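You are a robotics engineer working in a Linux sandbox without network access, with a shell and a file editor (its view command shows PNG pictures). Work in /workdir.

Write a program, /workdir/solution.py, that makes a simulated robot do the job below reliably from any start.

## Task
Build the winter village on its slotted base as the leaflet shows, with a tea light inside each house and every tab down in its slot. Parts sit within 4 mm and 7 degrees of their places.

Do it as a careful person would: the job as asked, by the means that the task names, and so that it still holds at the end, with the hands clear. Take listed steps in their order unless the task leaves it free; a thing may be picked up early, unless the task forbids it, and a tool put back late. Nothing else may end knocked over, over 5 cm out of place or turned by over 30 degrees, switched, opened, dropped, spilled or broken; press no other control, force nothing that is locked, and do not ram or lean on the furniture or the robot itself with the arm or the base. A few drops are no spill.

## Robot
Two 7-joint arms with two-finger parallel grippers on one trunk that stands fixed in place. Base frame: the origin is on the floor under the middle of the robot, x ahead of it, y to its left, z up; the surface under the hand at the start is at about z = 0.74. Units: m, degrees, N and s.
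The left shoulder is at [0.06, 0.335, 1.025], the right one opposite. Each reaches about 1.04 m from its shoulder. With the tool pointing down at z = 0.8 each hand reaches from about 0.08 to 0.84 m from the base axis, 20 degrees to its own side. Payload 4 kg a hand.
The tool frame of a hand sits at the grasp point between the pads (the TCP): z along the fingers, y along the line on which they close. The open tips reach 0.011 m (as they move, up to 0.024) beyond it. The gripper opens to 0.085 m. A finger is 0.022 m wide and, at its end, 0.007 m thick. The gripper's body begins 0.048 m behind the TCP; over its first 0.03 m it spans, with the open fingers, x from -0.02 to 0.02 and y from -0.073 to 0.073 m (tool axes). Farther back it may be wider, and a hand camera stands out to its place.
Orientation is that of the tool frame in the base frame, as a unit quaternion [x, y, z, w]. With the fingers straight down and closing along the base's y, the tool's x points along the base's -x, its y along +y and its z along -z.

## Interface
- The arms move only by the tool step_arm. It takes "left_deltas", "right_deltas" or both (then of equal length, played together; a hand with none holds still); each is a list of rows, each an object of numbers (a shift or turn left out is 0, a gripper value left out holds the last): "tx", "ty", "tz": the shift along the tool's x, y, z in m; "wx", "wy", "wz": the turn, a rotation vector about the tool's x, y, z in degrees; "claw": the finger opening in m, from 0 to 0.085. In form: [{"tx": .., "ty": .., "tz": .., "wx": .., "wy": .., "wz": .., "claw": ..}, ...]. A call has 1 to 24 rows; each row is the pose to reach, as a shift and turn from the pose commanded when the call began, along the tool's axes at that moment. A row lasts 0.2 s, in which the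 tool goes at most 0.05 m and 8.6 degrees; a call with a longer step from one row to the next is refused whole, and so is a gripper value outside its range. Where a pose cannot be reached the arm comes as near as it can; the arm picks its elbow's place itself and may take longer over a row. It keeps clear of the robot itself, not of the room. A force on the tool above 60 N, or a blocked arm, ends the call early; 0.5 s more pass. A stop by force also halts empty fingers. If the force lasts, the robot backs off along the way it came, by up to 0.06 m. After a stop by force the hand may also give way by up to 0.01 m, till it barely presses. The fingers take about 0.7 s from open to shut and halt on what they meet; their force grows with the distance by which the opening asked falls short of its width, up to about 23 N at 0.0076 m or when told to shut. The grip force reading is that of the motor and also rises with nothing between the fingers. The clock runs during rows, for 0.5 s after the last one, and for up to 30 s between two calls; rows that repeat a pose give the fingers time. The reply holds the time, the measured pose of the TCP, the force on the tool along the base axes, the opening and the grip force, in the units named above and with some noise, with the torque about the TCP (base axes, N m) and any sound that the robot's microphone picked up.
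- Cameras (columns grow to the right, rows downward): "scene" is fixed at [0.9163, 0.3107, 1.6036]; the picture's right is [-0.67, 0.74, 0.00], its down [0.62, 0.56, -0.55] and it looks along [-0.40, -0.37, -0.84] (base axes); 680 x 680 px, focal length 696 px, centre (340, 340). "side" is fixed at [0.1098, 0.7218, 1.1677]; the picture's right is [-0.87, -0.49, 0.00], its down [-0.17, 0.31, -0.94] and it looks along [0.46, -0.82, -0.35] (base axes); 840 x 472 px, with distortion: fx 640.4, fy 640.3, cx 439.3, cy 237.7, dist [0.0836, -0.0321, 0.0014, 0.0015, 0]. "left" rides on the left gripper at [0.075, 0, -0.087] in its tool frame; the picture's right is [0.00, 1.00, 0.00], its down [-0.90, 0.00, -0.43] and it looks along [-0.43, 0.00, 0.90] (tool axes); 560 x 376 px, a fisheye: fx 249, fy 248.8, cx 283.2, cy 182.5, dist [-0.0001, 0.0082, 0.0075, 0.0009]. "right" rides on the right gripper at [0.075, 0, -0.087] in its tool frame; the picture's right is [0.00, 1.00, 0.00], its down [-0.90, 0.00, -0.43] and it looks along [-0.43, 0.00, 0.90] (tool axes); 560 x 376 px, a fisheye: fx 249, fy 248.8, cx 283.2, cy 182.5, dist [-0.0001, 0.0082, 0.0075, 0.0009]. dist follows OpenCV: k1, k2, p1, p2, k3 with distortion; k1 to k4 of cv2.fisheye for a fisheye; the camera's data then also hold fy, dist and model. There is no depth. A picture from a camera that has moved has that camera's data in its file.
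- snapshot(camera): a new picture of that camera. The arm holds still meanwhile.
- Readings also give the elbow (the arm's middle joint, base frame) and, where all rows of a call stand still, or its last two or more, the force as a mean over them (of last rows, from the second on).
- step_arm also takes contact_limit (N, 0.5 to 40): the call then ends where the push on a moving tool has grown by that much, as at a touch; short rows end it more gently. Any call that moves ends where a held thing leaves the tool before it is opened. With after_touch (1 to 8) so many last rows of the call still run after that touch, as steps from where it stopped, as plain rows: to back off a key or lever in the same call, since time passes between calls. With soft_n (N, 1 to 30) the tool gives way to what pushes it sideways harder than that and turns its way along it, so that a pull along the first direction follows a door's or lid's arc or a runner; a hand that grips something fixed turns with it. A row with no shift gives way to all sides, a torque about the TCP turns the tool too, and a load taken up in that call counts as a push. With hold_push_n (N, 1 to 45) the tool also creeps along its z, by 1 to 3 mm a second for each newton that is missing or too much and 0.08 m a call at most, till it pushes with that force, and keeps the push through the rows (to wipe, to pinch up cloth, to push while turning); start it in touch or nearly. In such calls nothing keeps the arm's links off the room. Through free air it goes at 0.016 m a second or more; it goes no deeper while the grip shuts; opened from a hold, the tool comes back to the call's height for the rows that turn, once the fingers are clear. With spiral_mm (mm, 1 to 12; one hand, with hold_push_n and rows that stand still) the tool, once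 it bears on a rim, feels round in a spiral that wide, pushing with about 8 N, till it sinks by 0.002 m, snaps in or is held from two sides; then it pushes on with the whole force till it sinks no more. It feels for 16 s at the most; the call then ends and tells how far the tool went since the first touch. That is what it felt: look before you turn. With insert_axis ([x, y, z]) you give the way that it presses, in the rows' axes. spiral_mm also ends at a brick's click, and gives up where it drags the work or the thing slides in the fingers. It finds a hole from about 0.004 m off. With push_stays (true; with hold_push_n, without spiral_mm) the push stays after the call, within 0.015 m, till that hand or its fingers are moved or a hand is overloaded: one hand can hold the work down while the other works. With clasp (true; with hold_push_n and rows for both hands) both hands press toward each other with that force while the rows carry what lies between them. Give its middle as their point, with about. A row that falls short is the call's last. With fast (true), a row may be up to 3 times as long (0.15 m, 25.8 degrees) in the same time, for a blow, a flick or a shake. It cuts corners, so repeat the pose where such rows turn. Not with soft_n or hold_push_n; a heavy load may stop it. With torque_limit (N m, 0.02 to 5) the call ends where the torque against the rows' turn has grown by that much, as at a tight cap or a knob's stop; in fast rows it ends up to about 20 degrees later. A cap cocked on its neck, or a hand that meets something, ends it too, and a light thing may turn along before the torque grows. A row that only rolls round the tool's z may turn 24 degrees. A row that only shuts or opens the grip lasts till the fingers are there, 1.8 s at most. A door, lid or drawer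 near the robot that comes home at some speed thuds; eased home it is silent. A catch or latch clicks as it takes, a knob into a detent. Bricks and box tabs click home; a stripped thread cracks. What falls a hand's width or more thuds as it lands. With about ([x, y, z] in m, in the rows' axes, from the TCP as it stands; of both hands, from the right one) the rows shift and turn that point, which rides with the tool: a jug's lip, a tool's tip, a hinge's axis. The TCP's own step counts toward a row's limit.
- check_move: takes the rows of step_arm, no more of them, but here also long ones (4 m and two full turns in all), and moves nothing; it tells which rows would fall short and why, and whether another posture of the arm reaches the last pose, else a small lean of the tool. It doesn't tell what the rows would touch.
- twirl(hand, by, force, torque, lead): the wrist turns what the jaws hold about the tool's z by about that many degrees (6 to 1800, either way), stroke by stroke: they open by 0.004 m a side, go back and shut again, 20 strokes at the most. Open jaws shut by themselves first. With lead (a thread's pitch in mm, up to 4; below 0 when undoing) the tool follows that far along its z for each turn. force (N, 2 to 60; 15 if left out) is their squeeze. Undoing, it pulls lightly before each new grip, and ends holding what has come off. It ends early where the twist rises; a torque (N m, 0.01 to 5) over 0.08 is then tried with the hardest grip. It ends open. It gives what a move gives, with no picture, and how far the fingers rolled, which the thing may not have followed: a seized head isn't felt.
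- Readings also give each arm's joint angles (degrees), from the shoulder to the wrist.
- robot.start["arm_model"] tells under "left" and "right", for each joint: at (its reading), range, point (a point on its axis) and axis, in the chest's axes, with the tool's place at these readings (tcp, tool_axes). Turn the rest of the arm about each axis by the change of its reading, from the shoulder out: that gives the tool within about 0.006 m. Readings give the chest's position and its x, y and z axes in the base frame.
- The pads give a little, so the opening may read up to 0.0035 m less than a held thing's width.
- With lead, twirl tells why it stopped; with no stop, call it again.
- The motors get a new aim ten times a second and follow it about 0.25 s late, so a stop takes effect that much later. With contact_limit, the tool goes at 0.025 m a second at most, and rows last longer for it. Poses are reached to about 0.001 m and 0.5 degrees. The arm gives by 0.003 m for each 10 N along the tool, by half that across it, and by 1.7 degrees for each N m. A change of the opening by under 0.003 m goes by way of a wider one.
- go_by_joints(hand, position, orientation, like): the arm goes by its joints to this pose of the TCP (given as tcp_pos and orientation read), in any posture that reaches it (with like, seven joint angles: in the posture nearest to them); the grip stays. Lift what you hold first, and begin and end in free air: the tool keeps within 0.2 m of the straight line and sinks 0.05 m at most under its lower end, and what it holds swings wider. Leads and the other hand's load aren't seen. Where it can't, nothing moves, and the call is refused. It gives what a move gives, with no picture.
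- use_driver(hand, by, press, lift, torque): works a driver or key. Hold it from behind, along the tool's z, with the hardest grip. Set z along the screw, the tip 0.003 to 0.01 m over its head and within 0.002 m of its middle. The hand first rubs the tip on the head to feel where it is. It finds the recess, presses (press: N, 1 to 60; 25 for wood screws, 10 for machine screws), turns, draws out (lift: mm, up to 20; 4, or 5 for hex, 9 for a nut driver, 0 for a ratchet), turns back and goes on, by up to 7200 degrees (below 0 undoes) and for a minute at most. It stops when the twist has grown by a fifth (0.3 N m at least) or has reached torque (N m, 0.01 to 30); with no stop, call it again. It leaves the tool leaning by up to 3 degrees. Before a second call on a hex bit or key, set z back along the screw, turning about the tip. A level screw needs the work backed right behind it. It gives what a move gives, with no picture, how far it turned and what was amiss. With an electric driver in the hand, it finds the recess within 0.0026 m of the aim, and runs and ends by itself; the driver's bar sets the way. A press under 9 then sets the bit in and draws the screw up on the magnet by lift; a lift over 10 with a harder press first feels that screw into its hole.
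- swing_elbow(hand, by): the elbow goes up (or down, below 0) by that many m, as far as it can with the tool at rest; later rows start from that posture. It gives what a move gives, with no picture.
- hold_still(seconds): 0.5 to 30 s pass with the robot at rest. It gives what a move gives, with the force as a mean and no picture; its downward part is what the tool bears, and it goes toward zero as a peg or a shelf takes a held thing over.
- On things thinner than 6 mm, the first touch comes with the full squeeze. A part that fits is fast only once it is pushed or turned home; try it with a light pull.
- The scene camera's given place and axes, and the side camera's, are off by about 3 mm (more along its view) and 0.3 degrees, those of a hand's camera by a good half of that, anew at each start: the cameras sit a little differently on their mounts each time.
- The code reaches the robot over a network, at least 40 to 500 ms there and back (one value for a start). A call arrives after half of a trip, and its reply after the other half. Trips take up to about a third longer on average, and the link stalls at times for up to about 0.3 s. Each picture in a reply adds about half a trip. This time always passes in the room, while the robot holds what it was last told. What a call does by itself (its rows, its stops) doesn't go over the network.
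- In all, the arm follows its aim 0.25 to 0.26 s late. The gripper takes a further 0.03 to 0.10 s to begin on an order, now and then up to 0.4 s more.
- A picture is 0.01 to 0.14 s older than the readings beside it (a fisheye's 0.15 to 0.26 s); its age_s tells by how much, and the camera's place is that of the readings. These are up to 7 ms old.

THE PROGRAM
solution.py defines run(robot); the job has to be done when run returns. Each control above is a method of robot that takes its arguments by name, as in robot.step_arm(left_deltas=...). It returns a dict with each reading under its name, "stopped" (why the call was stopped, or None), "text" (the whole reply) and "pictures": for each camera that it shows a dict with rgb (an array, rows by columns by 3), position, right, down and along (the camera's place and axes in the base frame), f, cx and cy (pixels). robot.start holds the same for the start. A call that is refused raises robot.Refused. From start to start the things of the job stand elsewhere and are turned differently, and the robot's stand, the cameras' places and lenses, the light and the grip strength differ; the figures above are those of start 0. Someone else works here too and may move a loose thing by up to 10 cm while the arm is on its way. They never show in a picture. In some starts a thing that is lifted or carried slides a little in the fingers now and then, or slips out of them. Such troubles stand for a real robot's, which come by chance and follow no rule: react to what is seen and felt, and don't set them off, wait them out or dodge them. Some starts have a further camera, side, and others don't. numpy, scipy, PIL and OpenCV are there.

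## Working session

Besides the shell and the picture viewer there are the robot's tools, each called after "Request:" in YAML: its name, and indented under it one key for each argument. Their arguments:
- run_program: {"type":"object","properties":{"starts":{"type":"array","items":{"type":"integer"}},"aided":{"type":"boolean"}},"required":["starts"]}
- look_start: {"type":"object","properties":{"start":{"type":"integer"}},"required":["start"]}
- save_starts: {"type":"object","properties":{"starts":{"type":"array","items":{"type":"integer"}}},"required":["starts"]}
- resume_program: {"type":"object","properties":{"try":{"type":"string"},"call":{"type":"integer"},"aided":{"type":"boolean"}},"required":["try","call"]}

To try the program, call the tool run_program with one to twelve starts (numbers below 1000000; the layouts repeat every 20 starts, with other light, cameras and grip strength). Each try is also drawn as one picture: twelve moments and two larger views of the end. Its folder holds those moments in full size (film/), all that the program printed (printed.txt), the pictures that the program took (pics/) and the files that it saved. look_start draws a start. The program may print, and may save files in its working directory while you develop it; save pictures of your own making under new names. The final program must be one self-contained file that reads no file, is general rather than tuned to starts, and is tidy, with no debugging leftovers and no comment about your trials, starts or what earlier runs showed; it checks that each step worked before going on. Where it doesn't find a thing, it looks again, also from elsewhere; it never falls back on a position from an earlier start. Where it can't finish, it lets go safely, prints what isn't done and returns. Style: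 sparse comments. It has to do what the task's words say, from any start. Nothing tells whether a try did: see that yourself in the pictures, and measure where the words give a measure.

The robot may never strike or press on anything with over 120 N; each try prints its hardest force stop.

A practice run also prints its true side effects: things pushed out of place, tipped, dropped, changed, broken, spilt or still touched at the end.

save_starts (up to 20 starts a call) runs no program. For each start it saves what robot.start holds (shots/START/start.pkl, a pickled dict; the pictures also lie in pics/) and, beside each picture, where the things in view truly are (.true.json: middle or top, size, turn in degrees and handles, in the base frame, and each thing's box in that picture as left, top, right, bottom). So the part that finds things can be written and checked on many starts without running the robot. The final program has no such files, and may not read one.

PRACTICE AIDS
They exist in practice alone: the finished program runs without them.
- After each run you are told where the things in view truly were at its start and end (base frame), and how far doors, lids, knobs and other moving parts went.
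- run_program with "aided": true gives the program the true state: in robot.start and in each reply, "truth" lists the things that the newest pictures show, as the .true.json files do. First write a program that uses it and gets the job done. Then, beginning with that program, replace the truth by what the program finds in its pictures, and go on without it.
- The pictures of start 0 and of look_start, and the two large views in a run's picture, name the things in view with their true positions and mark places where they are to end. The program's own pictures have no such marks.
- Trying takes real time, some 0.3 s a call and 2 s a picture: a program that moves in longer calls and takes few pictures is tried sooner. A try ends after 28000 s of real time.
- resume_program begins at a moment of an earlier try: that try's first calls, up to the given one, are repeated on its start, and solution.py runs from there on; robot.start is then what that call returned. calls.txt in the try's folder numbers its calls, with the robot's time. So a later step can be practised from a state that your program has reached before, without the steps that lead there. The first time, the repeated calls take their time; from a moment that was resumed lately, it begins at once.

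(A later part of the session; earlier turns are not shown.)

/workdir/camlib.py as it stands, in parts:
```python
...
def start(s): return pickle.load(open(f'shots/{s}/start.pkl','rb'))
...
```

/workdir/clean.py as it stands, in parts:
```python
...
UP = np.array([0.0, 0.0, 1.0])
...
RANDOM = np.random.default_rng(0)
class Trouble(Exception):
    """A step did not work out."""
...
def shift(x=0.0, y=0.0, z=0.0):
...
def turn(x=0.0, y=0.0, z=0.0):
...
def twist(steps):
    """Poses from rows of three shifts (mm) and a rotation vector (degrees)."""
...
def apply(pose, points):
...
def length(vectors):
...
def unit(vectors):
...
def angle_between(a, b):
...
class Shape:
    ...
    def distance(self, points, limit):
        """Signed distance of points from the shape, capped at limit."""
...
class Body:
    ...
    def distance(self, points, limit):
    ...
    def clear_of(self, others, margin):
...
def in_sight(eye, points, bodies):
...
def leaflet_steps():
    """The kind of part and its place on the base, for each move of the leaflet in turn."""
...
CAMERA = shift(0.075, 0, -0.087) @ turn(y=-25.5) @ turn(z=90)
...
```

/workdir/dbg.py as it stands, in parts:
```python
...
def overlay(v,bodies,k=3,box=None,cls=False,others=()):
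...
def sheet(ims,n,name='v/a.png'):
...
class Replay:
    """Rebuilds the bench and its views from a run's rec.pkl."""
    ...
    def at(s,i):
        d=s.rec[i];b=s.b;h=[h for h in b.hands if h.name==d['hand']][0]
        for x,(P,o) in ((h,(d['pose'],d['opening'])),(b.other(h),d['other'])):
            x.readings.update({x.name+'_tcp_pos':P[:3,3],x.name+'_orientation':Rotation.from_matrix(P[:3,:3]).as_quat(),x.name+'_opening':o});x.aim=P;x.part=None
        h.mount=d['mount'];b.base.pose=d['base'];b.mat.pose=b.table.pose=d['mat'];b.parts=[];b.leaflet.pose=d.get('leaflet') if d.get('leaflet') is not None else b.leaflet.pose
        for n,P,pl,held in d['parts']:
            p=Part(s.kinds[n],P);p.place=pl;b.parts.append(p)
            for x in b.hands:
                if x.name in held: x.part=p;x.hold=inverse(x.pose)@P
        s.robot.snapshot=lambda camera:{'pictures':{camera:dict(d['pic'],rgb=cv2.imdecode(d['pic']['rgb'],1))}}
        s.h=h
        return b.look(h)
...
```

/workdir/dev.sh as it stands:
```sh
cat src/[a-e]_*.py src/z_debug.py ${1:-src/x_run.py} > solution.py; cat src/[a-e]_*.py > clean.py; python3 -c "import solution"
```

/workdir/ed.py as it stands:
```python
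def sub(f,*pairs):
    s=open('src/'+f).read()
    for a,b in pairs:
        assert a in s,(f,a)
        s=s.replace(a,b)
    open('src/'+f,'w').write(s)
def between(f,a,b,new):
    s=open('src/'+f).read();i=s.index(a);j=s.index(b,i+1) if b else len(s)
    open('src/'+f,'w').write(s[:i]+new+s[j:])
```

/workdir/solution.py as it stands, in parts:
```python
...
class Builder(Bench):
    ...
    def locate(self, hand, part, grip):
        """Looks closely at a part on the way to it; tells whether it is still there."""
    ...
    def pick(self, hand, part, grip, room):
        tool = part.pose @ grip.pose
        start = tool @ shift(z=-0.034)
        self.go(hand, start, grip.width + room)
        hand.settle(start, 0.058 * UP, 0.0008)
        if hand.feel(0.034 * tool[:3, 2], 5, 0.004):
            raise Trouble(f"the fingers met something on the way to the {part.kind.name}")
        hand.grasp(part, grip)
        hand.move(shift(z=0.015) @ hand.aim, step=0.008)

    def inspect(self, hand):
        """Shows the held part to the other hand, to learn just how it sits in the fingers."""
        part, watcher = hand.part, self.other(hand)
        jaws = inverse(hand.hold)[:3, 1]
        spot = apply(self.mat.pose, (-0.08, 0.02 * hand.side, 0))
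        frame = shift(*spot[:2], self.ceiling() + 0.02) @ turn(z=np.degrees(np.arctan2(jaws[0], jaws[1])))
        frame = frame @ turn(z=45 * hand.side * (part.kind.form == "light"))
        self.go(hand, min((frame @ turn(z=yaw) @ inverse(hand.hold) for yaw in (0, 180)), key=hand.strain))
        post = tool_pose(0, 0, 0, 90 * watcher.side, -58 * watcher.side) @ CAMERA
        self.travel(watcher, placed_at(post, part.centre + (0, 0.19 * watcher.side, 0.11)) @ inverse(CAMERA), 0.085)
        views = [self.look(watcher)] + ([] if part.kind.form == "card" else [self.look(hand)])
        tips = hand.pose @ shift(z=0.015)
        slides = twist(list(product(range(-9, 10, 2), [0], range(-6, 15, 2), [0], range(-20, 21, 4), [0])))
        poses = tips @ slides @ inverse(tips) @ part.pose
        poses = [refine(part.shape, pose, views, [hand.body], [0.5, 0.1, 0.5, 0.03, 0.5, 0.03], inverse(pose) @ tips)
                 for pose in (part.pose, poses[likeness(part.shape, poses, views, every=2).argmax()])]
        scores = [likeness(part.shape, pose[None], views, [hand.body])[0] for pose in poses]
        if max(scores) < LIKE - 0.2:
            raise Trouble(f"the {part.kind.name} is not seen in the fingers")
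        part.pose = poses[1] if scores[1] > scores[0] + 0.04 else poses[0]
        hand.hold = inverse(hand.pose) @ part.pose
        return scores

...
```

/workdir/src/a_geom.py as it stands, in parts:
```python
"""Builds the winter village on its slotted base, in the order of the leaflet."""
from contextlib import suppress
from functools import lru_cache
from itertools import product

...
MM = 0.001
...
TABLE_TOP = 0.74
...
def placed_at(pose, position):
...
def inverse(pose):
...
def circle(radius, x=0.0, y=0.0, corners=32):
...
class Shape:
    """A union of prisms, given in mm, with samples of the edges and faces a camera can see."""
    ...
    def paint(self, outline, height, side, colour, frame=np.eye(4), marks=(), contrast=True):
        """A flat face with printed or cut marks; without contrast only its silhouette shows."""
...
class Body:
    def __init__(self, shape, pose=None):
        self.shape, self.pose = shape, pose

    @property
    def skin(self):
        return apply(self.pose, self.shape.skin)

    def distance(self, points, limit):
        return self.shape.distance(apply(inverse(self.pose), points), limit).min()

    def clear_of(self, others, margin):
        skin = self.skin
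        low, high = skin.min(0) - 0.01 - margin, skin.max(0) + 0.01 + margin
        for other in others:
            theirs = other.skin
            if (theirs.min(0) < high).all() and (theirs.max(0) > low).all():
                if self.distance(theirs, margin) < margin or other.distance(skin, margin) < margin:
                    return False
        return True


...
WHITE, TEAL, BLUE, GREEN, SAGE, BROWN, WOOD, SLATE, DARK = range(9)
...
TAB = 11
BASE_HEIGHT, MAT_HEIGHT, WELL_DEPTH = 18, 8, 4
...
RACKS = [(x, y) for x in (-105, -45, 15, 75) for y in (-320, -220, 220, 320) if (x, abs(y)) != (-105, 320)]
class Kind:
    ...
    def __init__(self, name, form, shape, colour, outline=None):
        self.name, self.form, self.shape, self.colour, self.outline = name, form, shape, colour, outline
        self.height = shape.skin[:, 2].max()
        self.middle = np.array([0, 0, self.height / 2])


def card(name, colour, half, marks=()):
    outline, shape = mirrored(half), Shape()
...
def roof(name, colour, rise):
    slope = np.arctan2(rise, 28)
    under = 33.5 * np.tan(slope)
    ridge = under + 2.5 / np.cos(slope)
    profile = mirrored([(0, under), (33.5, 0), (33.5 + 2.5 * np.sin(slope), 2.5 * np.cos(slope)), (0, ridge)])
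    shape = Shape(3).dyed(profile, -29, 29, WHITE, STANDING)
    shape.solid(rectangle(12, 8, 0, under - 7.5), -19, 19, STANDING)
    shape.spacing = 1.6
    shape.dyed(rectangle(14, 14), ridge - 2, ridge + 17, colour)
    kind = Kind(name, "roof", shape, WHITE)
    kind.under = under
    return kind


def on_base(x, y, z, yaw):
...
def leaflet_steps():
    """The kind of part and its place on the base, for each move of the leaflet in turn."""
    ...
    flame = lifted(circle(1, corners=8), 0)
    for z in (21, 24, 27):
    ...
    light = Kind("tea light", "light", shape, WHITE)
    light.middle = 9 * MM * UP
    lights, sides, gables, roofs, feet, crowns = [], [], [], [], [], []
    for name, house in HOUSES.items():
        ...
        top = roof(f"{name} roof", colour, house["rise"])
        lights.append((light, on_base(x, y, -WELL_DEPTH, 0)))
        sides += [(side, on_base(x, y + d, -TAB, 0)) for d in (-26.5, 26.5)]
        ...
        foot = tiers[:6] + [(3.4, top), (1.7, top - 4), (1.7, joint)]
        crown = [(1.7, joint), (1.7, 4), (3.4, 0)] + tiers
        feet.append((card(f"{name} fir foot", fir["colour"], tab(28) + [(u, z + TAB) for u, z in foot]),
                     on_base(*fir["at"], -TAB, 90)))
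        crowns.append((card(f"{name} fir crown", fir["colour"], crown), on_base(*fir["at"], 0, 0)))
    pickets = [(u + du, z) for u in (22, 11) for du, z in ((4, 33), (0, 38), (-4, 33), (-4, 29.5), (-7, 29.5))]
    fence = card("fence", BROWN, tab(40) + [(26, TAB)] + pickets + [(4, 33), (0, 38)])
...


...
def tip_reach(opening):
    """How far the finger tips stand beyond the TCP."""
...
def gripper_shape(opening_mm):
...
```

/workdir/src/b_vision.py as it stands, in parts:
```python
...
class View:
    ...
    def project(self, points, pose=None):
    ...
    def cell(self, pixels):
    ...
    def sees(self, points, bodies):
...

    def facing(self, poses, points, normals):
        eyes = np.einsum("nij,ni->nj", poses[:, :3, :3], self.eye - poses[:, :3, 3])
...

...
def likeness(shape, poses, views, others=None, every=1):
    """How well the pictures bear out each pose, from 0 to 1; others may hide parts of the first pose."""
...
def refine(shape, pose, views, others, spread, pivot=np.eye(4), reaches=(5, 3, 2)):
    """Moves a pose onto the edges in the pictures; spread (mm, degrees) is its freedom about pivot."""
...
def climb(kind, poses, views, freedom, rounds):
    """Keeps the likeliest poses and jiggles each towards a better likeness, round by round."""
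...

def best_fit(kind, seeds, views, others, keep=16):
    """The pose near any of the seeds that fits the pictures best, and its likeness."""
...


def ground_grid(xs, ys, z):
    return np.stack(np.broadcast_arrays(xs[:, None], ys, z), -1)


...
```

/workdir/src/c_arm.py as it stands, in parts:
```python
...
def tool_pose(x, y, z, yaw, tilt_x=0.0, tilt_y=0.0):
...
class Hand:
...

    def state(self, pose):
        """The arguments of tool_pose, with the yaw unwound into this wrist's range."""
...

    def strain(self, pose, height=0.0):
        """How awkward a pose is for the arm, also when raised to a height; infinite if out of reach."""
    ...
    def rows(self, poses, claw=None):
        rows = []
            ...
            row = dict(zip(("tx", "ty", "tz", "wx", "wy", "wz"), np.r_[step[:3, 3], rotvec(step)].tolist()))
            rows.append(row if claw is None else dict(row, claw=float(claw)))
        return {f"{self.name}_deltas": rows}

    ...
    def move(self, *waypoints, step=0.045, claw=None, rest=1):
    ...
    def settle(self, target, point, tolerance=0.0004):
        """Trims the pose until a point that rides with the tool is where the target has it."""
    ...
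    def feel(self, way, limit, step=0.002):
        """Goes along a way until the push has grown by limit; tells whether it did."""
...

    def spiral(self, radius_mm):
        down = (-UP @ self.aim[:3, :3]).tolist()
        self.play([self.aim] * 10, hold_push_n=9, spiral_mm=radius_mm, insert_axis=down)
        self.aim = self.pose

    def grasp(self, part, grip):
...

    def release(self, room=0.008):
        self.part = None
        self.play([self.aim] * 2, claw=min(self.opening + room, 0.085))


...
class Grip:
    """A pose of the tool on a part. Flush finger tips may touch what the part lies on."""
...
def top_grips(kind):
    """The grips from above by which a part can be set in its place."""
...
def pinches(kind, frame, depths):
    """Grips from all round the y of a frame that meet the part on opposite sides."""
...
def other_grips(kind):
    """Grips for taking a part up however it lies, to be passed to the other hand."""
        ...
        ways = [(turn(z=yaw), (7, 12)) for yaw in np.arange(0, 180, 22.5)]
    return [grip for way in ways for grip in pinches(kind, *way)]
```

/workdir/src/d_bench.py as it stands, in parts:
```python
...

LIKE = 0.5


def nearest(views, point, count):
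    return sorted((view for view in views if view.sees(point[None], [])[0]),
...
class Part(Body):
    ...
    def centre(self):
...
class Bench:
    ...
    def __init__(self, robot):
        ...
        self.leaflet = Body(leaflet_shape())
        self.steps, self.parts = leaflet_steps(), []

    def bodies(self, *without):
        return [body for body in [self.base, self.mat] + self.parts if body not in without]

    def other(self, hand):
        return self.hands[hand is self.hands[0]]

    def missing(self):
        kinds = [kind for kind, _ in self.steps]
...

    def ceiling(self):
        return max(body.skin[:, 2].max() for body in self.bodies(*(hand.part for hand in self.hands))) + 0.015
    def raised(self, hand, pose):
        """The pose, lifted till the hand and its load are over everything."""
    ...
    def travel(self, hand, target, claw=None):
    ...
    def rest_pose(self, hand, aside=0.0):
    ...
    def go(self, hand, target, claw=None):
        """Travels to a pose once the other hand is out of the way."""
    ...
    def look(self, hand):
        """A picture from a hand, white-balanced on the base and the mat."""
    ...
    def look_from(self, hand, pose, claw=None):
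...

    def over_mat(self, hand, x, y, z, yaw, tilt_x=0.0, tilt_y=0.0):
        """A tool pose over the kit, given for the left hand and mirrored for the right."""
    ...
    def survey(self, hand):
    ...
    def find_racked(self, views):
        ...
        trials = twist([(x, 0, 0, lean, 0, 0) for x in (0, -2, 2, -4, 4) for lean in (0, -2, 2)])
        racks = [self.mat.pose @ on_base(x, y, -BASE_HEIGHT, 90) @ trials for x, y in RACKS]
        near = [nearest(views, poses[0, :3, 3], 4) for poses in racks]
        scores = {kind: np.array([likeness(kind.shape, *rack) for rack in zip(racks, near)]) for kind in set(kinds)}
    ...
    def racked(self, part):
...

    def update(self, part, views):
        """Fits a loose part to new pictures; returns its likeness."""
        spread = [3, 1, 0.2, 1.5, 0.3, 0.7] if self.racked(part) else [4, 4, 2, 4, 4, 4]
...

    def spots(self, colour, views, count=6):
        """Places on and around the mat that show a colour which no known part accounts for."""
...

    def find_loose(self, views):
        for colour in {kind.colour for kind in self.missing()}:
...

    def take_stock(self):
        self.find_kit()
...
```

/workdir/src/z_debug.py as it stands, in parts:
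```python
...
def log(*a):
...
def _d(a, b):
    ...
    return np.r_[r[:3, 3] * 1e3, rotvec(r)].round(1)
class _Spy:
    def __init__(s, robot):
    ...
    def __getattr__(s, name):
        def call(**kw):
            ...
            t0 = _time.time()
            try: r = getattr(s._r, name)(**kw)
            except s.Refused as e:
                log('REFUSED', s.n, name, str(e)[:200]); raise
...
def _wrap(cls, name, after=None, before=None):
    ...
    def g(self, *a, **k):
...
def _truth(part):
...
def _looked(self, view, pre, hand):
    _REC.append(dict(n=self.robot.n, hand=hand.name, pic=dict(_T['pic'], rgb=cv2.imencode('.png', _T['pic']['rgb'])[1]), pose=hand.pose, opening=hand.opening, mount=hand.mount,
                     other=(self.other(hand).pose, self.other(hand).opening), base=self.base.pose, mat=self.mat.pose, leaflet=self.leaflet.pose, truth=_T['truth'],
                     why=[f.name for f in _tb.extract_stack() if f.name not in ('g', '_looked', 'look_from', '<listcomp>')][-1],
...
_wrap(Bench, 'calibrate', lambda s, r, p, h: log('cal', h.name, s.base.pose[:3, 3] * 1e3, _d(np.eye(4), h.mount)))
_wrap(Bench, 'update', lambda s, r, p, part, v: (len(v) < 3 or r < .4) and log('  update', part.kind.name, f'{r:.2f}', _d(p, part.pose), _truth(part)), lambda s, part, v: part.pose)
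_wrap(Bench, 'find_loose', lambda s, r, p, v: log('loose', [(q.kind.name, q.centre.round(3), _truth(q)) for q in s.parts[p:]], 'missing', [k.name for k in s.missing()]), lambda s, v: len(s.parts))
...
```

```bash
cd /workdir && cat > e1.py <<'E'
from ed import *
sub('c_arm.py',('''    return [grip for way in ways for grip in pinches(kind, *way)]''',
'''    return [grip for way in ways for grip in pinches(kind, *way) if kind.form == "card" or grip.width > 0.01]'''))
sub('d_bench.py',('''        self.steps, self.parts = leaflet_steps(), []
''','''        self.steps, self.parts = leaflet_steps(), []
        self.hands[0].mate, self.hands[1].mate = self.hands[::-1]
'''),('''    def other(self, hand):
        return self.hands[hand is self.hands[0]]

''',''),('self.other(hand)','hand.mate'))
sub('d_bench.py',('''    def over_mat(''','''    def stations(self, hand, point):
        """Tool poses over everything from which the hand's camera has a point in view, with their costs."""
        for yaw, tilt in product(range(30, 241, 30), ((0, 0), (22, 0), (-22, 0), (0, 22), (0, -22))):
            pose = self.raised(hand, tool_pose(*point + 0.07 * UP, yaw * hand.side, *tilt))
            camera = pose @ CAMERA
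            for across in (-36, -18, 0, 18, 36):
                ray = (camera @ turn(x=12) @ turn(y=across))[:3, 2]
                way = point - camera[:3, 3]
                station = shift(*way - ray * way[2] / ray[2]) @ pose
                change = hand.state(station) - hand.state(hand.aim)
                cost = hand.strain(station) + 8 * length(change[:3]) + abs(change[3]) / 90
                clear = all(self.leaflet.distance(apply(station, [-back * UP]), room) >= room
                            for back, room in ((0, 0.07), (0.11, 0.12)))
                if clear and cost < np.inf:
                    yield station, cost

    def look_at(self, hand, body, count=2):
        """Pictures of a body from the sides that show it best."""
        points, normals = body.shape.faces[::1 + len(body.shape.faces) // 50].transpose(1, 0, 2)
        points, normals = apply(body.pose, points), normals @ body.pose[:3, :3].T
        middle, others, options, views = points.mean(0), self.bodies(body, self.mat), [], []
        for station, cost in self.stations(hand, middle):
            eye = apply(station, CAMERA[:3, 3])
            shown = np.clip(2.5 * normals @ unit(eye - middle) - 0.3, 0, 1) * in_sight(eye, points, others)
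            options.append([(0.01 + shown.mean()) / length(eye - middle) * 0.87 ** cost, station, unit(eye - middle)])
        while options and len(views) < count:
            _, station, side = max(options, key=lambda option: option[0])
            views.append(self.look_from(hand, station, 0.085))
            for option in options:
                option[0] *= min(angle_between(side, option[2]) / 45, 1)
        if not views:
            raise Trouble(f"the {hand.name} hand cannot get a view")
        return views

    def hand_near(self, point):
        return min(self.hands, key=lambda hand: min((cost for _, cost in self.stations(hand, point)), default=np.inf))

    def over_mat('''))
between('d_bench.py','    def spots(','    def take_stock','''    def spots(self, colour, views, count):
        """Places on and around the mat that show a colour which no known thing accounts for."""
        grid = np.stack([ground_grid(np.arange(-0.39, 0.3, 0.006), np.arange(-0.6, 0.6, 0.006), z)
                         for z in (-0.016, -0.005, 0.008, 0.03, 0.06)], 2)
        points = apply(self.mat.pose, grid).reshape(-1, 3)
        votes, seen = np.zeros(len(points)), np.full(len(points), 1.0)
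        known = [self.base, self.leaflet] + self.parts
        for view in views:
            cells = view.cell(view.project(points))
            clear = (length(points - view.eye) < 0.5) & ~view.covered(b for b in known if colour in b.shape.face_colours)[cells]
            clear[clear] = view.sees(points[clear], known)
            votes += clear * view.colours[(*cells, colour)]
            seen += clear
        share = cv2.blur((votes / seen).reshape(grid.shape[:3]), (5, 5)).ravel()
        spots = []
        while len(spots) < count and share.max() > 0.15:
            peak = points[share.argmax()]
            around = (length(points - peak) < 0.035) * share ** 4
            spots.append(around @ points / around.sum())
            share[length((points - peak)[:, :2]) < 0.045] = 0
        return spots

    def find_loose(self, views, hints=()):
        """Looks for the missing parts wherever their colours show, and where the hints were."""
        fits = []
        for colour in {kind.colour for kind in self.missing()}:
            kinds = [kind for kind in self.missing() if kind.colour == colour]
            guesses = [hint for hint in hints if hint.kind in kinds]
            guesses += [Part(kind, shift(*spot - kind.middle)) for spot in self.spots(colour, views, len(kinds) + 2)
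                        for kind in set(kinds)]
            for part in guesses:
                near = nearest(views, part.centre, 3)
                part.pose, score = best_fit(part.kind, part.pose, near, self.bodies())
                fits.append((score, part))
        for score, part in sorted(fits, key=lambda fit: -fit[0]):
            if part.kind in self.missing() and score > LIKE and part.clear_of(self.parts, -0.0012):
                self.parts.append(part)
        return fits

''')
sub('b_vision.py',('''    def facing(self''','''    def covered(self, bodies):
        mask = np.zeros_like(self.free)
        for body in bodies:
            cv2.fillConvexPoly(mask, cv2.convexHull(self.project(body.skin).astype(np.int32)), 1)
        return cv2.dilate(mask, np.ones((5, 5), np.uint8)) > 0

    def facing(self'''))
between('b_vision.py','def best_fit','def ground_grid','''def best_fit(kind, guess, views, others):
    """The pose that fits the pictures best, near a guess but turned any way, and its likeness."""
    turns = [turn(z=yaw) @ turn(x=90 * (kind.form == "card")) for yaw in RANDOM.uniform(0, 360, 1500)]
    turns = np.vstack([turns, twist(np.c_[np.zeros((9000, 3)), Rotation.random(9000, RANDOM).as_rotvec(degrees=True)])])
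    turns[:, :3, 3] = apply(guess, kind.middle) + RANDOM.normal(size=(len(turns), 3)) * 0.006
    rounds = [(96, 1), (64, 0.9), (48, 0.7), (32, 0.6), (24, 0.45), (16, 0.3), (12, 0.2)]
    poses = climb(kind, turns @ shift(*-kind.middle), views, [5, 5, 5, 10, 10, 10], rounds)
    poses = [refine(kind.shape, pose, views, others, [3, 3, 3, 5, 5, 5], shift(*kind.middle), (4, 2, 2))
             for pose in (guess, *poses[:8])]
    scores = [likeness(kind.shape, pose[None], views, others)[0] for pose in poses]
    return poses[np.argmax(scores)], max(scores)


''')
sub('e_job.py',('self.other(hand)','hand.mate'))
sub('z_debug.py',('self.other(hand)','hand.mate'))
E
python3 e1.py && sed -i 's/b.other(h)/h.mate/' dbg.py && cat src/[a-e]_*.py > clean.py && cat > t2.py <<'E'
from dbg import *
import time
ims=[]
for run,rng,c,name in (('011_start8',range(41,49),(0.531,0.141,0.759),'blue gable wall'),('011_start8',range(56,64),(0.512,-0.381,0.759),'teal gable wall'),('011_start2',range(24,32),(0.524,-0.23,0.755),'blue side wall')):
    R=Replay(run); vs=[R.at(i) for i in rng]; b=R.b
    b.parts.remove([p for p in b.parts if p.kind.name==name and p.place is not None][-1]); keep=list(b.parts)
    for rep in range(3):
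        b.parts=list(keep);t=time.time();fits=b.find_loose(vs)
        print(name,'%.1fs'%(time.time()-t),[(round(s,2),((p.centre-c)*1e3).round(1),round(angle_between(p.pose[:3,2],UP))) for s,p in fits])
    p=max(fits,key=lambda f:f[0])[1]
    for v in nearest(vs,np.array(c),3): ims.append(overlay(v,[p],3,(c,60)))
sheet(ims,3)
E
python3 t2.py
```

```text
blue gable wall 5.2s [(np.float64(0.79), array([-0.,  0.,  1.]), 90), (np.float64(0.6), array([-0.3,  1.5,  0.4]), 93), (np.float64(0.36), array([-113.4, -791. ,   43.9]), 105)]
blue gable wall 4.9s [(np.float64(0.79), array([-0.,  0.,  1.]), 90), (np.float64(0.58), array([11.6,  6.9,  0.6]), 92), (np.float64(0.38), array([-112.6, -800. ,   40.9]), 98)]
blue gable wall 5.0s [(np.float64(0.79), array([-0.,  0.,  1.]), 90), (np.float64(0.58), array([11.6,  6.9,  0.7]), 93), (np.float64(0.38), array([-114.8, -787.9,   45.2]), 102)]
teal gable wall 5.3s [(np.float64(0.81), array([0.5, 0.4, 0.3]), 90), (np.float64(0.61), array([12.9,  0.3, -0.6]), 91), (np.float64(0.48), array([-3.1, 28.4, 24. ]), 93)]
teal gable wall 5.4s [(np.float64(0.81), array([0.5, 0.4, 0.3]), 90), (np.float64(0.55), array([11.9,  0.7,  0.1]), 93), (np.float64(0.45), array([-2.1, 36.5, 30.2]), 86)]
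teal gable wall 5.5s [(np.float64(0.81), array([0.5, 0.4, 0.3]), 90), (np.float64(0.44), array([38.5, -0.9, 16. ]), 53), (np.float64(0.46), array([-2.2, 34.5, 28.6]), 89)]
blue side wall 5.6s [(np.float64(0.73), array([0.6, 0.1, 0.7]), 100), (np.float64(0.36), array([-103.4, -274.7,   45.3]), 68), (np.float64(0.45), array([ 6.4, 13.5, 18.4]), 114)]
blue side wall 5.4s [(np.float64(0.73), array([0.6, 0.1, 0.6]), 101), (np.float64(0.38), array([-101.3, -280.9,   41.2]), 68), (np.float64(0.45), array([10.8, 22. , 32. ]), 124)]
blue side wall 5.4s [(np.float64(0.73), array([ 0.6, -0. ,  0.5]), 102), (np.float64(0.38), array([ -97.9, -284.8,   46.6]), 26), (np.float64(0.42), array([13.2, 31.7, 46.2]), 97)]
```

```bash
cd /workdir && cat > src/e_job.py <<'E'


# ---------------------------------------------------------------- planning

def cheapest(options, limit=np.inf):
    return [option[1:] for option in sorted(options, key=lambda option: option[0]) if option[0] < limit]


class Planner:
    """Finds the grips and hand-overs that bring a part to its place."""

    def __init__(self, bench, part, place):
        self.bench, self.part, self.finals = bench, part, {}
        self.others, self.high = bench.bodies(part) + [bench.table, bench.leaflet], bench.ceiling() + 0.02
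        self.goals = [bench.base.pose @ place @ turn(z=yaw) for yaw in range(0, 360, part.kind.period)]

    def room_for(self, pose, grip, rooms=(0.017, 0.009), margin=0.0025):
        """The first of the rooms by which the fingers can open round the part without touching anything."""
        tool = pose @ grip.pose @ shift(z=-0.0038 * grip.flush)
        back = tool @ shift(z=-0.025)
        for room in rooms:
            shut, wide = (gripper_shape(round(min(width, 0.085) / MM)) for width in (grip.width, grip.width + room))
            way = [Body(wide, tool), Body(shut, tool), Body(wide, tool @ shift(z=-0.012)), Body(wide, back),
                   Body(shut, shift(z=0.02) @ tool), Body(wide, shift(z=0.03) @ back)]
            if all(body.clear_of(self.others, margin) for body in way):
                if way[0].clear_of([Body(self.part.shape, pose)], 0.001):
                    return room
        return None

    def deliveries(self, offers, margin=0.0025):
        """Of the offers (cost, hand, grip), those that can set the part in its place, the least awkward first."""
        options = [(cost + hand.strain(goal @ grip.pose, self.high + grip.pose[2, 3]), hand, grip, goal)
                   for cost, hand, grip in offers if cost < np.inf for goal in self.goals]
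        return ((hand, grip, goal) for hand, grip, goal in cheapest(options, 9)
                if self.room_for(goal, grip, [0.008], margin))

    def goal_for(self, hand, grip):
        by_edges = self.part.kind.form == "card" and grip.width > 0.01
        return None if by_edges else next((goal for _, _, goal in self.deliveries([(0, hand, grip)], 0.001)), None)

    def meeting(self, giver, held, grip):
        """The pose of the part in which the other hand can take it by a grip, if there is one."""
        a, b = held.pose[:3, 2], grip.pose[:3, 2]
        bodies = [Body(gripper_shape(round(g.width / MM) + room), g.pose) for room in (0, 11) for g in (held, grip)]
        if angle_between(a, b) < 65 or not all(body.clear_of(bodies[1::2], 0.005) for body in bodies[::2]):
            return None
        frame = np.eye(4)
        frame[:3, :3] = Rotation.align_vectors([(0, -giver.side, 0), -UP], [a - b, a + b + 0.01])[0].as_matrix()
        frame = frame @ shift(*-(held.pose + grip.pose)[:3, 3] / 2)
        poses = [shift(0.42, 0, self.high + 0.12) @ turn(y=pitch) @ frame for pitch in range(0, 360, 20)]
        options = cheapest((giver.strain(p @ held.pose) + giver.mate.strain(p @ grip.pose), p) for p in poses)
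        return options[0][0] if options else None

    def relay(self, giver, held, twice=False):
        """How the other hand takes the part over, to set it in its place or else to pass it back."""
        taker, kind = giver.mate, self.part.kind
        if taker not in self.finals:
            offers = [(grip.cost, taker, grip) for grip in top_grips(kind)]
            self.finals[taker] = dict.fromkeys(grip for _, grip, _ in islice(self.deliveries(offers), 60))
        for grip in sorted(other_grips(kind), key=lambda grip: grip.cost)[:200] if twice else self.finals[taker]:
            pose = self.meeting(giver, held, grip)
            if pose is not None and (not twice or self.relay(taker, grip)):
                return grip, pose
        return None

    def offers(self, grips):
        part = self.part
        rise = self.high - part.skin[:, 2].min()
        tools = [(grip, part.pose @ grip.pose) for grip in grips]
        return [(grip.cost + hand.strain(tool, tool[2, 3] + rise) - 4 * hand.side * part.centre[1], hand, grip)
                for grip, tool in tools if tool[2, 2] < -0.35 for hand in self.bench.hands]

    def pickup(self):
        """The hand, the grip and the fingers' room for taking the part up, if it can be."""
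        grips = top_grips(self.part.kind)
        for hand, grip, _ in self.deliveries(self.offers(grips)):
            if room := self.room_for(self.part.pose, grip):
                return hand, grip, room
        options = cheapest(self.offers(grips + other_grips(self.part.kind)))
        options = ((hand, grip, self.room_for(self.part.pose, grip)) for hand, grip in options)
        options = list(islice((option for option in options if option[2]), 24))
        for twice, (hand, grip, room) in product((False, True), options):
            if self.goal_for(hand, grip) is not None or self.relay(hand, grip, twice):
                return hand, grip, room
        return None


# ---------------------------------------------------------------- the job

class Builder(Bench):
    def close_on(self, hand, part, grip):
        """From just short of a grip, feels forward and shuts the fingers."""
        tool = part.pose @ grip.pose
        hand.settle(tool @ shift(z=-APPROACH), (APPROACH + 0.024) * UP, 0.0008)
        if hand.feel(APPROACH * tool[:3, 2], 5, 0.004):
            raise Trouble(f"the fingers met something on the way to the {part.kind.name}")
        if grip.flush:
            hand.settle(tool, 0.024 * UP)
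        hand.grasp(part, grip)

    def fetch(self, kind, place):
        if kind in self.missing():
            self.seek(kind)
        target = (self.base.pose @ place)[:3, 3]
        for part in sorted(self.spares(kind), key=lambda part: (self.racked(part), length(part.centre - target))):
            plan = Planner(self, part, place).pickup()
            self.moving = part = self.locate(plan[0] if plan else self.hand_near(part.centre), part)
            if plan := Planner(self, part, place).pickup():
                hand, grip, room = plan
                with hand.attempt(part.pose @ grip.pose):
                    self.go(hand, part.pose @ grip.pose @ shift(z=-APPROACH), grip.width + room)
                    self.close_on(hand, part, grip)
                hand.move(shift(z=0.015) @ hand.aim, step=0.008)
                return
        raise Trouble(f"no hand can take the {kind.name}" if self.spares(kind) else f"no {kind.name} is to be seen")

    def inspect(self, hand):
        """Shows the held part to the other hand, to learn just how it sits in the fingers."""
        part, watcher = hand.part, hand.mate
        yaw = 135 if part.kind.form == "light" else 180
        self.go(hand, shift(z=0.02) @ self.raised(hand, self.over_mat(hand, -0.08, 0.02, 0, yaw)))
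        post = tool_pose(0, 0, 0, 90 * watcher.side, -58 * watcher.side) @ CAMERA
        self.travel(watcher, placed_at(post, part.centre + (0, 0.19 * watcher.side, 0.11)) @ inverse(CAMERA), 0.085)
        views = [self.look(watcher), self.look(hand)]
        tips = hand.pose @ shift(z=0.015)
        slides = twist(list(product(range(-9, 10, 2), [0], range(-6, 15, 2), [0], range(-20, 21, 4), [0])))
        poses = tips @ slides @ inverse(tips) @ part.pose
        poses = [refine(part.shape, pose, views, [hand.body], [0.5, 0.1, 0.5, 0.03, 0.5, 0.03], inverse(pose) @ tips)
                 for pose in (part.pose, poses[likeness(part.shape, poses, views, every=2).argmax()])]
        fits = [(likeness(part.shape, pose[None], views, [hand.body])[0] - 0.04 * k, pose) for k, pose in enumerate(poses)]
        if max(score for score, _ in fits) < LIKE + 0.05:
            pose, score = best_fit(part.kind, part.pose, views, [hand.body])
            fits.append((score - 0.15, pose))
        score, part.pose = max(fits, key=lambda fit: fit[0])
        hand.hold = inverse(hand.pose) @ part.pose
        if score < LIKE - 0.2:
            self.put_down(hand)
            raise Trouble(f"the {part.kind.name} is not seen in the fingers")
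        return [score for score, _ in fits]

    def hand_over(self, giver, grip, meeting):
        part, taker = giver.part, giver.mate
        with giver.attempt(meeting @ giver.grip.pose):
            self.go(giver, meeting @ giver.grip.pose)
            tool = part.pose @ grip.pose
            self.travel(taker, tool @ shift(z=-0.1), grip.width + 0.014)
            taker.move(tool @ shift(z=-APPROACH), step=0.02, rest=2)
            self.close_on(taker, part, grip)
        self.let_go(giver)

    def find_base_again(self, hand):
        self.base.pose = refine(self.base.shape, self.base.pose, [self.look(hand)], self.bodies(self.base),
                                [4, 4, 0.05, 0.01, 0.01, 1.5], reaches=(9, 4, 2))

    def seat(self, hand, place):
        part, entry = hand.part, hand.part.kind.entry + 0.002

        def target(height, aside=0.0):
            return self.base.pose @ place @ shift(0, aside, height) @ hand.grip.pose

        def proud():
            return (hand.pose - target(0))[2, 3]
        aside = next((way for way in (0, 0.003, -0.003)
                      if Body(part.shape, target(entry + 0.003, way) @ hand.hold).clear_of(self.bodies(part), 0.002)), 0)
        self.go(hand, target(entry + 0.018, aside))
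        if hand.feel(-0.015 * UP, 4, 0.004):
            raise Trouble(f"the {part.kind.name} met something over its place")
        hand.move(target(entry + 0.003, aside), rest=2)
        self.find_base_again(hand)
        hand.move(target(entry), step=0.003)
        hand.settle(target(entry), hand.hold[:3, 3])
        for remedy in hand.wiggle, hand.spiral if hand.failed else hand.wiggle:
            hand.feel(-UP * (proud() + 0.006), 6)
            if proud() > 0.002:
                remedy()
            if proud() < 0.002:
                return
        hand.move(target(entry + 0.003), step=0.005)
        raise Trouble(f"the {part.kind.name} did not go down into its place")

    def let_go(self, hand):
        hand.release()
        back = hand.aim @ shift(z=-0.08 if hand.mate.part else -0.025)
        hand.move(back, self.raised(hand, back), step=0.02)

    def put_down(self, hand):
        """Sets what a hand holds on the freest spot of the mat."""
        taken = apply(inverse(self.mat.pose), np.vstack([body.skin for body in self.bodies(hand.part)]))
        taken = taken[taken[:, 2] > (2 - BASE_HEIGHT) * MM, :2]
        spots = [((x, y * hand.side), self.raised(hand, self.over_mat(hand, x, y, 0, 150)))
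                 for x, y in product(np.arange(-0.16, 0.05, 0.02), np.arange(-0.1, 0.33, 0.02))]
        self.go(hand, max(spots, key=lambda spot: length(taken - spot[0]).min() - 0.01 * hand.strain(spot[1]))[1])
        hand.feel(UP * (TABLE_TOP - hand.part.skin[:, 2].min()), 3, 0.005)
        self.let_go(hand)

    def deliver(self, place):
        part = self.holder.part
        for _ in range(4):
            hand = self.holder
            self.inspect(hand)
            planner = Planner(self, part, place)
            goal = planner.goal_for(hand, hand.grip)
            if goal is not None:
                with hand.attempt(goal @ hand.grip.pose):
                    self.seat(hand, inverse(self.base.pose) @ goal)
                self.let_go(hand)
                return self.confirm(hand, part, place)
            relay = planner.relay(hand, hand.grip) or planner.relay(hand, hand.grip, True)
            if not relay:
                break
            self.hand_over(hand, *relay)
        self.put_down(self.holder)
        raise Trouble(f"the {part.kind.name} had to be put down")

    def confirm(self, hand, part, place):
        part.place = place
        self.moving = part = self.locate(hand, part)
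        if not self.fills(part, place):
            raise Trouble(f"the {part.kind.name} does not sit in its place")
        self.moving, part.place = None, place

    def recover(self):
        for hand in self.hands:
            if not hand.part:
                with suppress(Trouble):
                    self.let_go(hand)
        if self.moving in self.parts and not self.holder:
            self.forget(self.moving)

    def install(self, kind, place):
        for hand in self.hands:
            hand.failed.clear()
        for _ in range(TRIES):
            try:
                if not self.holder:
                    self.fetch(kind, place)
                return self.deliver(place)
            except Trouble as trouble:
                print(f"Setback: {trouble}.")
                self.recover()
        raise Trouble(f"the {kind.name} could not be brought to its place")

    def open_steps(self):
        return [(kind, place) for kind, place in self.steps if not any(part.place is place for part in self.parts)]

    def review(self):
        """Checks once more the parts that a later step could have shifted."""
        views = [self.look_from(hand, self.over_mat(hand, *station), 0.085) for hand in self.hands
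                 for station in ((-0.11, 0.16, 0.15, 90), (0.02, 0.24, 0.15, 90, -20))]
        for part in [part for part in self.parts if not part.kind.enclosed]:
            if self.update(part, views) < LIKE - 0.1 or not self.fills(part, part.place):
                with suppress(Trouble):
                    self.confirm(self.hand_near(part.centre), part, part.place)

    def build(self):
        self.take_stock()
        for _ in range(3):
            for step in self.open_steps():
                self.install(*step)
            self.review()
            if not self.open_steps():
                return

    def stand_back(self):
        if self.holder:
            with suppress(Trouble):
                self.put_down(self.holder)
        for hand in self.hands:
            with suppress(Trouble):
                self.travel(hand, self.rest_pose(hand))


def run(robot):
    builder = Builder(robot)
    try:
        builder.build()
    except (Trouble, robot.Refused) as trouble:
        print(f"Stopping: {trouble}.")
    builder.stand_back()
    undone = [kind.name for kind, _ in builder.open_steps()]
    print(f"Not in place: {', '.join(undone)}." if undone else "The village is built.")
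E
cat > e1.py <<'E'
from ed import *
sub('a_geom.py',('from itertools import product','from itertools import islice, product'),
('''        self.middle = np.array([0, 0, self.height / 2])
''','''        self.middle = np.array([0, 0, self.height / 2])
        # How far it sinks into its place, the turn after which it is the same, and whether a roof covers it.
        self.entry, self.period, self.enclosed = TAB * MM, 180, False
'''),
('''    kind.under = under
''','''    kind.under, kind.entry = under, 14 * MM
'''),
('''    light.middle = 9 * MM * UP
''','''    light.middle, light.entry, light.period = 9 * MM * UP, WELL_DEPTH * MM, 60
'''),
('''        lights.append((light''','''        light.enclosed = side.enclosed = gable.enclosed = True
        lights.append((light'''),
('''        crowns.append((card(f"{name} fir crown", fir["colour"], crown), on_base(*fir["at"], 0, 0)))
''','''        crown.entry = top * MM
        crowns.append((crown, on_base(*fir["at"], 0, 0)))
'''),
('''        crown = [(1.7, joint), (1.7, 4), (3.4, 0)] + tiers
''','''        crown = card(f"{name} fir crown", fir["colour"], [(1.7, joint), (1.7, 4), (3.4, 0)] + tiers)
'''),('from contextlib import suppress','from contextlib import contextmanager, suppress'))
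sub('c_arm.py',('''    def state(self''','''    @property
    def grip(self):
        return Grip(inverse(self.hold), self.width)

    @contextmanager
    def attempt(self, pose):
        """Makes the hand shy of a pose at which it runs into trouble."""
        try:
            yield
        except Trouble:
            self.failed.append(pose)
            raise

    def state(self'''),('claw=float(claw)','claw=float(min(claw, 0.085))'),('claw=min(self.opening + room, 0.085)','claw=self.opening + 0.008'),('def release(self, room=0.008)','def release(self)'),
('def spiral(self, radius_mm)','def spiral(self)'),('spiral_mm=radius_mm','spiral_mm=3'))
sub('d_bench.py',('LIKE = 0.5\n','LIKE = 0.5\nAPPROACH = 0.034\nTRIES = 10\n'),
('self.steps, self.parts = leaflet_steps(), []','self.steps, self.parts, self.lost, self.moving = leaflet_steps(), [], [], None'),
('''    def bodies(self''','''    @property
    def holder(self):
        return next((hand for hand in self.hands if hand.part), None)

    def bodies(self'''),
('''    def ceiling(self''','''    def spares(self, kind):
        return [part for part in self.parts if part.kind is kind and part.place is None]

    def forget(self, part):
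        self.parts.remove(part)
        self.lost, part.place = [part], None

    def ceiling(self'''),
('''    def update(self''','''    def fills(self, part, place):
        off, middle = inverse(self.base.pose @ place) @ part.pose, part.kind.middle
        square = part.kind.form == "light" or abs(off[1, 1]) > np.cos(np.radians(6))
        return square and angle_between(off[:3, 2], UP) < 6 and length(apply(off, middle) - middle) < 0.0035

    def update(self'''),
('"""Fits a loose part to','"""Fits a part to'),
('def find_loose(self, views, hints=()):','def find_loose(self, views):'),
('and where the hints were','and where they last were'),
('[hint for hint in hints if hint.kind in kinds]','[Part(part.kind, part.pose) for part in self.lost if part.kind in kinds]'),
('''        racks = [self.mat.pose @ on_base(x, y, -BASE_HEIGHT, 90) @ trials for x, y in RACKS]
''','''        racks = [self.mat.pose @ on_base(x, y, -BASE_HEIGHT, 90) for x, y in RACKS]
        racks = [rack @ trials for rack in racks if all(length((rack - p.pose)[:3, 3]) > 0.02 for p in self.parts)]
        if not kinds or not racks:
            return
'''),
('''    def take_stock''','''    def locate(self, hand, part):
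        """Looks closely at a part, and around it if it is not in its rack or place."""
        views = self.look_at(hand, part)
        if self.update(part, views) > LIKE - 0.1:
            if self.racked(part) if part.place is None else self.fills(part, part.place):
                return part
        self.forget(part)
        known = list(self.parts)
        self.find_loose(views)
        found = [spare for spare in self.spares(part.kind) if spare not in known]
        if not found:
            raise Trouble(f"the {part.kind.name} is not where it was")
        return found[0]

    def look_around(self, point):
        area = Body(Shape(6).paint(circle(50), 0, 1, WHITE), shift(*point[:2], self.base.pose[2, 3] + 0.002))
        with suppress(Trouble):
            self.find_loose(self.look_at(self.hand_near(area.pose[:3, 3]), area, 3))

    def seek(self, kind):
        """Looks for a missing part where it last was, then all over the mat, then closely at likely spots."""
        for part in self.lost:
            if part.kind is kind:
                self.look_around(part.centre)
        if kind in self.missing():
            views = [view for hand in self.hands for view in self.survey(hand)]
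            self.find_loose(views)
            for spot in self.spots(kind.colour, views, 4):
                if kind in self.missing():
                    self.look_around(spot)
            self.find_racked(views)

    def take_stock'''))
between('z_debug.py',"_wrap(Bench, 'update'",None,'''_wrap(Bench, 'update', lambda s, r, p, part, v: (len(v) < 3 or r < .4 or part.place is not None) and log('  placed' if part.place is not None else '  update', part.kind.name, f'{r:.2f}', _off(part) if part.place is not None else _d(p, part.pose), _truth(part)), lambda s, part, v: part.pose)
def _off(part):
    m = shift(*part.kind.middle)
    return min((_d(_B[0].base.pose @ part.place @ turn(z=y) @ m, part.pose @ m) for y in range(0, 360, part.kind.period)), key=lambda d: abs(d[5]))
_wrap(Bench, 'find_loose', lambda s, r, p, v: log('  loose', s.robot.n, np.array(sorted([f[0] for f in r])[::-1][:6]), [(q.kind.name, (q.centre * 1e3).round().astype(int).tolist(), _truth(q)) for q in s.parts[p:]], 'missing', [k.name for k in s.missing()]), lambda s, v: len(s.parts))
_wrap(Hand, 'swing', lambda s, r, p, pose: log('  swing', s.name, s.readings[s.name + '_joint angles']))
_wrap(Builder, 'install', None, lambda s, k, pl: log('STEP', k.name, 'call', s.robot.n))
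_wrap(Planner, 'pickup', lambda s, r, p: (not r or _time.time() - p > 8) and log('  pickup', bool(r), '%.1fs' % (_time.time() - p)), lambda *a: _time.time())
_wrap(Builder, 'close_on', lambda s, r, p, h, part, g: log('  closed', h.name, 'call', s.robot.n, 'cost %.1f w %.1f/%.1f' % (g.cost, g.width * 1e3, h.opening * 1e3), 'flush' * g.flush, h.state(h.pose)[3:].round(), _d(g.pose, h.grip.pose)))
_wrap(Builder, 'hand_over', None, lambda s, *a: log('  hand over'))
_wrap(Builder, 'put_down', None, lambda s, *a: log('  PUT DOWN'))
_wrap(Builder, 'review', None, lambda s, *a: log('REVIEW', s.robot.n))
_wrap(Builder, 'inspect', lambda s, r, p, h: log('  inspect', _d(p, h.hold), np.array(r)), lambda s, h: h.hold)
def _rel(h): return _d(_B[0].base.pose @ _T['place'], h.part.pose)[:3] if h.part and 'place' in _T else ''
_wrap(Builder, 'seat', lambda s, r, p, h, pl: _T.pop('place'), lambda s, h, pl: _T.__setitem__('place', pl))
_wrap(Hand, 'feel', lambda s, r, p, *a: s.part and r and log('  feel', p, '->', _rel(s)), lambda s, *a: _rel(s))
_wrap(Hand, 'wiggle', lambda s, r, p, *a: log('  wiggle', _rel(s), s.readings[s.name + '_contact_force']))
_wrap(Hand, 'spiral', lambda s, r, p, *a: log('  spiral %.1fs' % (s.readings['clock'] - p), _rel(s), s.readings[s.name + '_contact_force']), lambda s, *a: s.readings['clock'])
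_run = run
def run(robot):
    _T['rng'] = np.random.default_rng(int(abs(sum(robot.start['left_tcp_pos']) + robot.start['pictures']['scene']['rgb'].mean()) * 1e4) + _SEED)
    try: _run(_Spy(robot))
    except Exception: log(_tb.format_exc())
    log('END open', [k.name for k, _ in _B[0].open_steps()], _TIME, _time.process_time())
    _pk.dump(_REC, open('rec.pkl', 'wb')); _pk.dump(_CALLS, open('calls.pkl', 'wb'))
''')
sub('z_debug.py',('''            try: r = getattr(s._r, name)(**kw)
''','''            drop = name == 'step_arm' and _drop(kw)
            try:
                r = getattr(s._r, name)(**kw)
                if drop: r = dict(r, stopped='practice drop')
'''),('''class _Spy:''','''def _drop(kw):
    b = _B[0]; h = b and b.holder
    if not h or h.name + '_deltas' not in kw or not _DROP: return False
    st = [f.name for f in _tb.extract_stack()]; step = len(b.open_steps())
    when = _T.setdefault(('drop', step), _T['rng'].choice(['inspect', 'seat', 'no'], p=[.75 * _DROP, .25 * _DROP, 1 - _DROP]))
    if when not in st or 'travel' not in st: return False
    _T['drop', step] = 'no'; rows = kw[h.name + '_deltas']
    k = min(int(_T['rng'].uniform() ** 1.5 * (len(rows) - 4)) + 1, 17, len(rows) - 1)
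    kw[h.name + '_deltas'] = rows[:k] + [dict(rows[k], claw=min(h.opening + .012, .085))] * 2 + [dict(rows[k], claw=0.0)] * 4
    return True
class _Spy:'''))
E
python3 e1.py; printf '_DROP = 0; _SEED = 0\n' > src/x_run.py; printf '_DROP = 0.6; _SEED = 0\n' > src/x_drop.py; sh dev.sh && cat > t2.py <<'E'
from dbg import *
import time
ims=[]
for run,rng,c,name in (('011_start8',range(41,49),(0.531,0.141,0.759),'blue gable wall'),('011_start8',range(56,64),(0.512,-0.381,0.759),'teal gable wall'),('011_start2',range(24,32),(0.524,-0.23,0.755),'blue side wall')):
    R=Replay(run); vs=[R.at(i) for i in rng]; b=R.b
    old=[p for p in b.parts if p.kind.name==name and p.place is not None][-1];b.parts.remove(old)
    b.find_loose(vs);p=b.parts[-1]
    t=time.time();P=Planner(b,p,old.place);h,g,room=P.pickup();print(name,h.name,g.cost,g.width,g.flush,room,h.state(p.pose@g.pose),time.time()-t)
    g2,m=P.relay(h,g);print('   ',g2.cost,h.state(m@g.pose),h.mate.state(m@g2.pose))
    t=time.time();b.look_from=lambda h,s,c:print('   view',h.state(s)) or 1
    b.look_at(b.hand_near(p.centre),p);print(time.time()-t)
    b.look_at(b.hand_near(b.parts[3].centre),b.parts[3]);print(b.parts[3].centre)
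E
python3 t2.py
```

```text
blue gable wall left 2.616909911735027 0.06505307319178104 True 0.017 [  0.53   0.15   0.78 160.27  -0.12   0.47] 5.0199713706970215
    1.0 [  0.42   0.02   0.99 220.17 -45.     0.32] [   0.42   -0.02    1.   -180.17   45.      0.32]
   view [ 0.46  0.17  0.88 90.    0.   -0.  ]
   view [  0.55   0.22   0.88 150.     0.     0.  ]
0.27945446968078613
   view [  0.51  -0.07   0.88 -90.   -22.    -0.  ]
   view [   0.48   -0.21    0.88 -180.     -0.      0.  ]
[ 0.51 -0.08  0.79]
teal gable wall right 4.231597402325592 0.05763433253351704 True 0.017 [   0.49   -0.38    0.78 -189.82   -0.46    0.01] 4.692016839981079Traceback (most recent call last):
  File "/workdir/t2.py", line 9, in <module>
    g2,m=P.relay(h,g);print('   ',g2.cost,h.state(m@g.pose),h.mate.state(m@g2.pose))
    ^^^^
TypeError: cannot unpack non-iterable NoneType object
```

```bash
cd /workdir && cat > t2.py <<'E'
from dbg import *
import time
for run,rng,c,name in (('011_start8',range(41,49),(0.531,0.141,0.759),'blue gable wall'),('011_start8',range(56,64),(0.512,-0.381,0.759),'teal gable wall'),('011_start2',range(24,32),(0.524,-0.23,0.755),'blue side wall')):
    R=Replay(run); vs=[R.at(i) for i in rng]; b=R.b
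    old=[p for p in b.parts if p.kind.name==name and p.place is not None][-1];b.parts.remove(old)
    b.find_loose(vs);p=b.parts[-1]
    P=Planner(b,p,old.place);n=0;print(name)
    for i,(h,g) in enumerate(cheapest(P.offers(other_grips(p.kind)))):
        r=P.room_for(p.pose,g)
        if r:
            t=time.time();rel=P.relay(h,g)
            print(i,h.name,'%.1f w%.1f'%(g.cost,g.width*1e3),g.flush,r,h.state(p.pose@g.pose)[3:],apply(g.pose,[0,0,tip_reach(g.width)])*1e3,rel and rel[0].cost,len(P.finals[h.mate]),'%.1f'%(time.time()-t));n+=1
        if n>7: break
E
python3 t2.py
```

```text
blue gable wall
15 left 1.6 w64.8 False 0.017 [160.27  -0.12   0.47] [-8.17 -4.5  36.65] None 54 0.8
59 left 2.4 w71.0 True 0.017 [120.27  -0.12   0.47] [-0.  -1.5 35.5] None 54 0.1
66 left 2.5 w71.0 True 0.017 [120.27  -0.12   0.47] [-7.  -1.5 35.5] None 54 0.1
69 left 2.5 w71.0 True 0.017 [120.27  -0.12   0.47] [ 7.  -1.5 35.5] None 54 0.1
77 left 2.6 w65.1 True 0.017 [160.27  -0.12   0.47] [-2.73 -1.5  32.25] 1.0 54 0.0
79 left 1.7 w64.6 False 0.017 [160.23   5.96  17.41] [-14.54  -1.56  41.86] None 54 0.1
83 left 2.7 w64.8 True 0.017 [160.27  -0.12   0.47] [-8.17 -1.5  36.65] None 54 0.1
94 left 2.8 w64.6 True 0.017 [160.27  -0.12   0.47] [-13.6   -1.5   41.08] None 54 0.1
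teal gable wall
8 right 4.2 w57.6 True 0.017 [-189.82   -0.46    0.01] [-1.36 -1.5  67.58] None 60 1.4
12 right 4.1 w57.6 True 0.017 [-189.89    2.63   17.74] [-1.49  1.03 68.32] None 60 0.7
14 right 4.8 w57.6 True 0.017 [-189.75   -3.51  -17.73] [1.49 1.01 9.73] None 60 0.8
blue side wall
9 right 1.4 w43.0 False 0.017 [-178.77    0.41   -7.09] [-0.   -1.07 24.35] 0.7142857142857143 54 0.7
11 right 1.5 w43.0 False 0.017 [-178.77    0.41   -7.09] [-0.   -1.08 31.71] 0.7142857142857143 54 0.0
65 right 1.6 w43.0 False 0.017 [-178.81    0.78  -25.09] [ 0.    2.61 30.75] 0.7142857142857143 54 0.0
81 right 2.7 w43.0 True 0.017 [-178.77    0.41   -7.09] [ 0.    1.77 30.79] 0.7142857142857143 54 0.0
83 right 2.5 w43.0 True 0.017 [-178.73    0.01   10.9 ] [-0.  -1.5 17. ] 0.7142857142857143 54 0.0
98 right 2.9 w43.0 True 0.017 [-178.77    0.41   -7.09] [ 0.    1.76 38.15] 0.7142857142857143 54 0.0
101 right 2.9 w43.0 True 0.017 [-178.77    0.41   -7.09] [ 0.    1.78 23.42] 0.7142857142857143 54 0.0
117 right 2.9 w43.0 True 0.017 [-178.73    0.01   10.9 ] [-0.  -1.5 10. ] 0.7142857142857143 54 0.0
```

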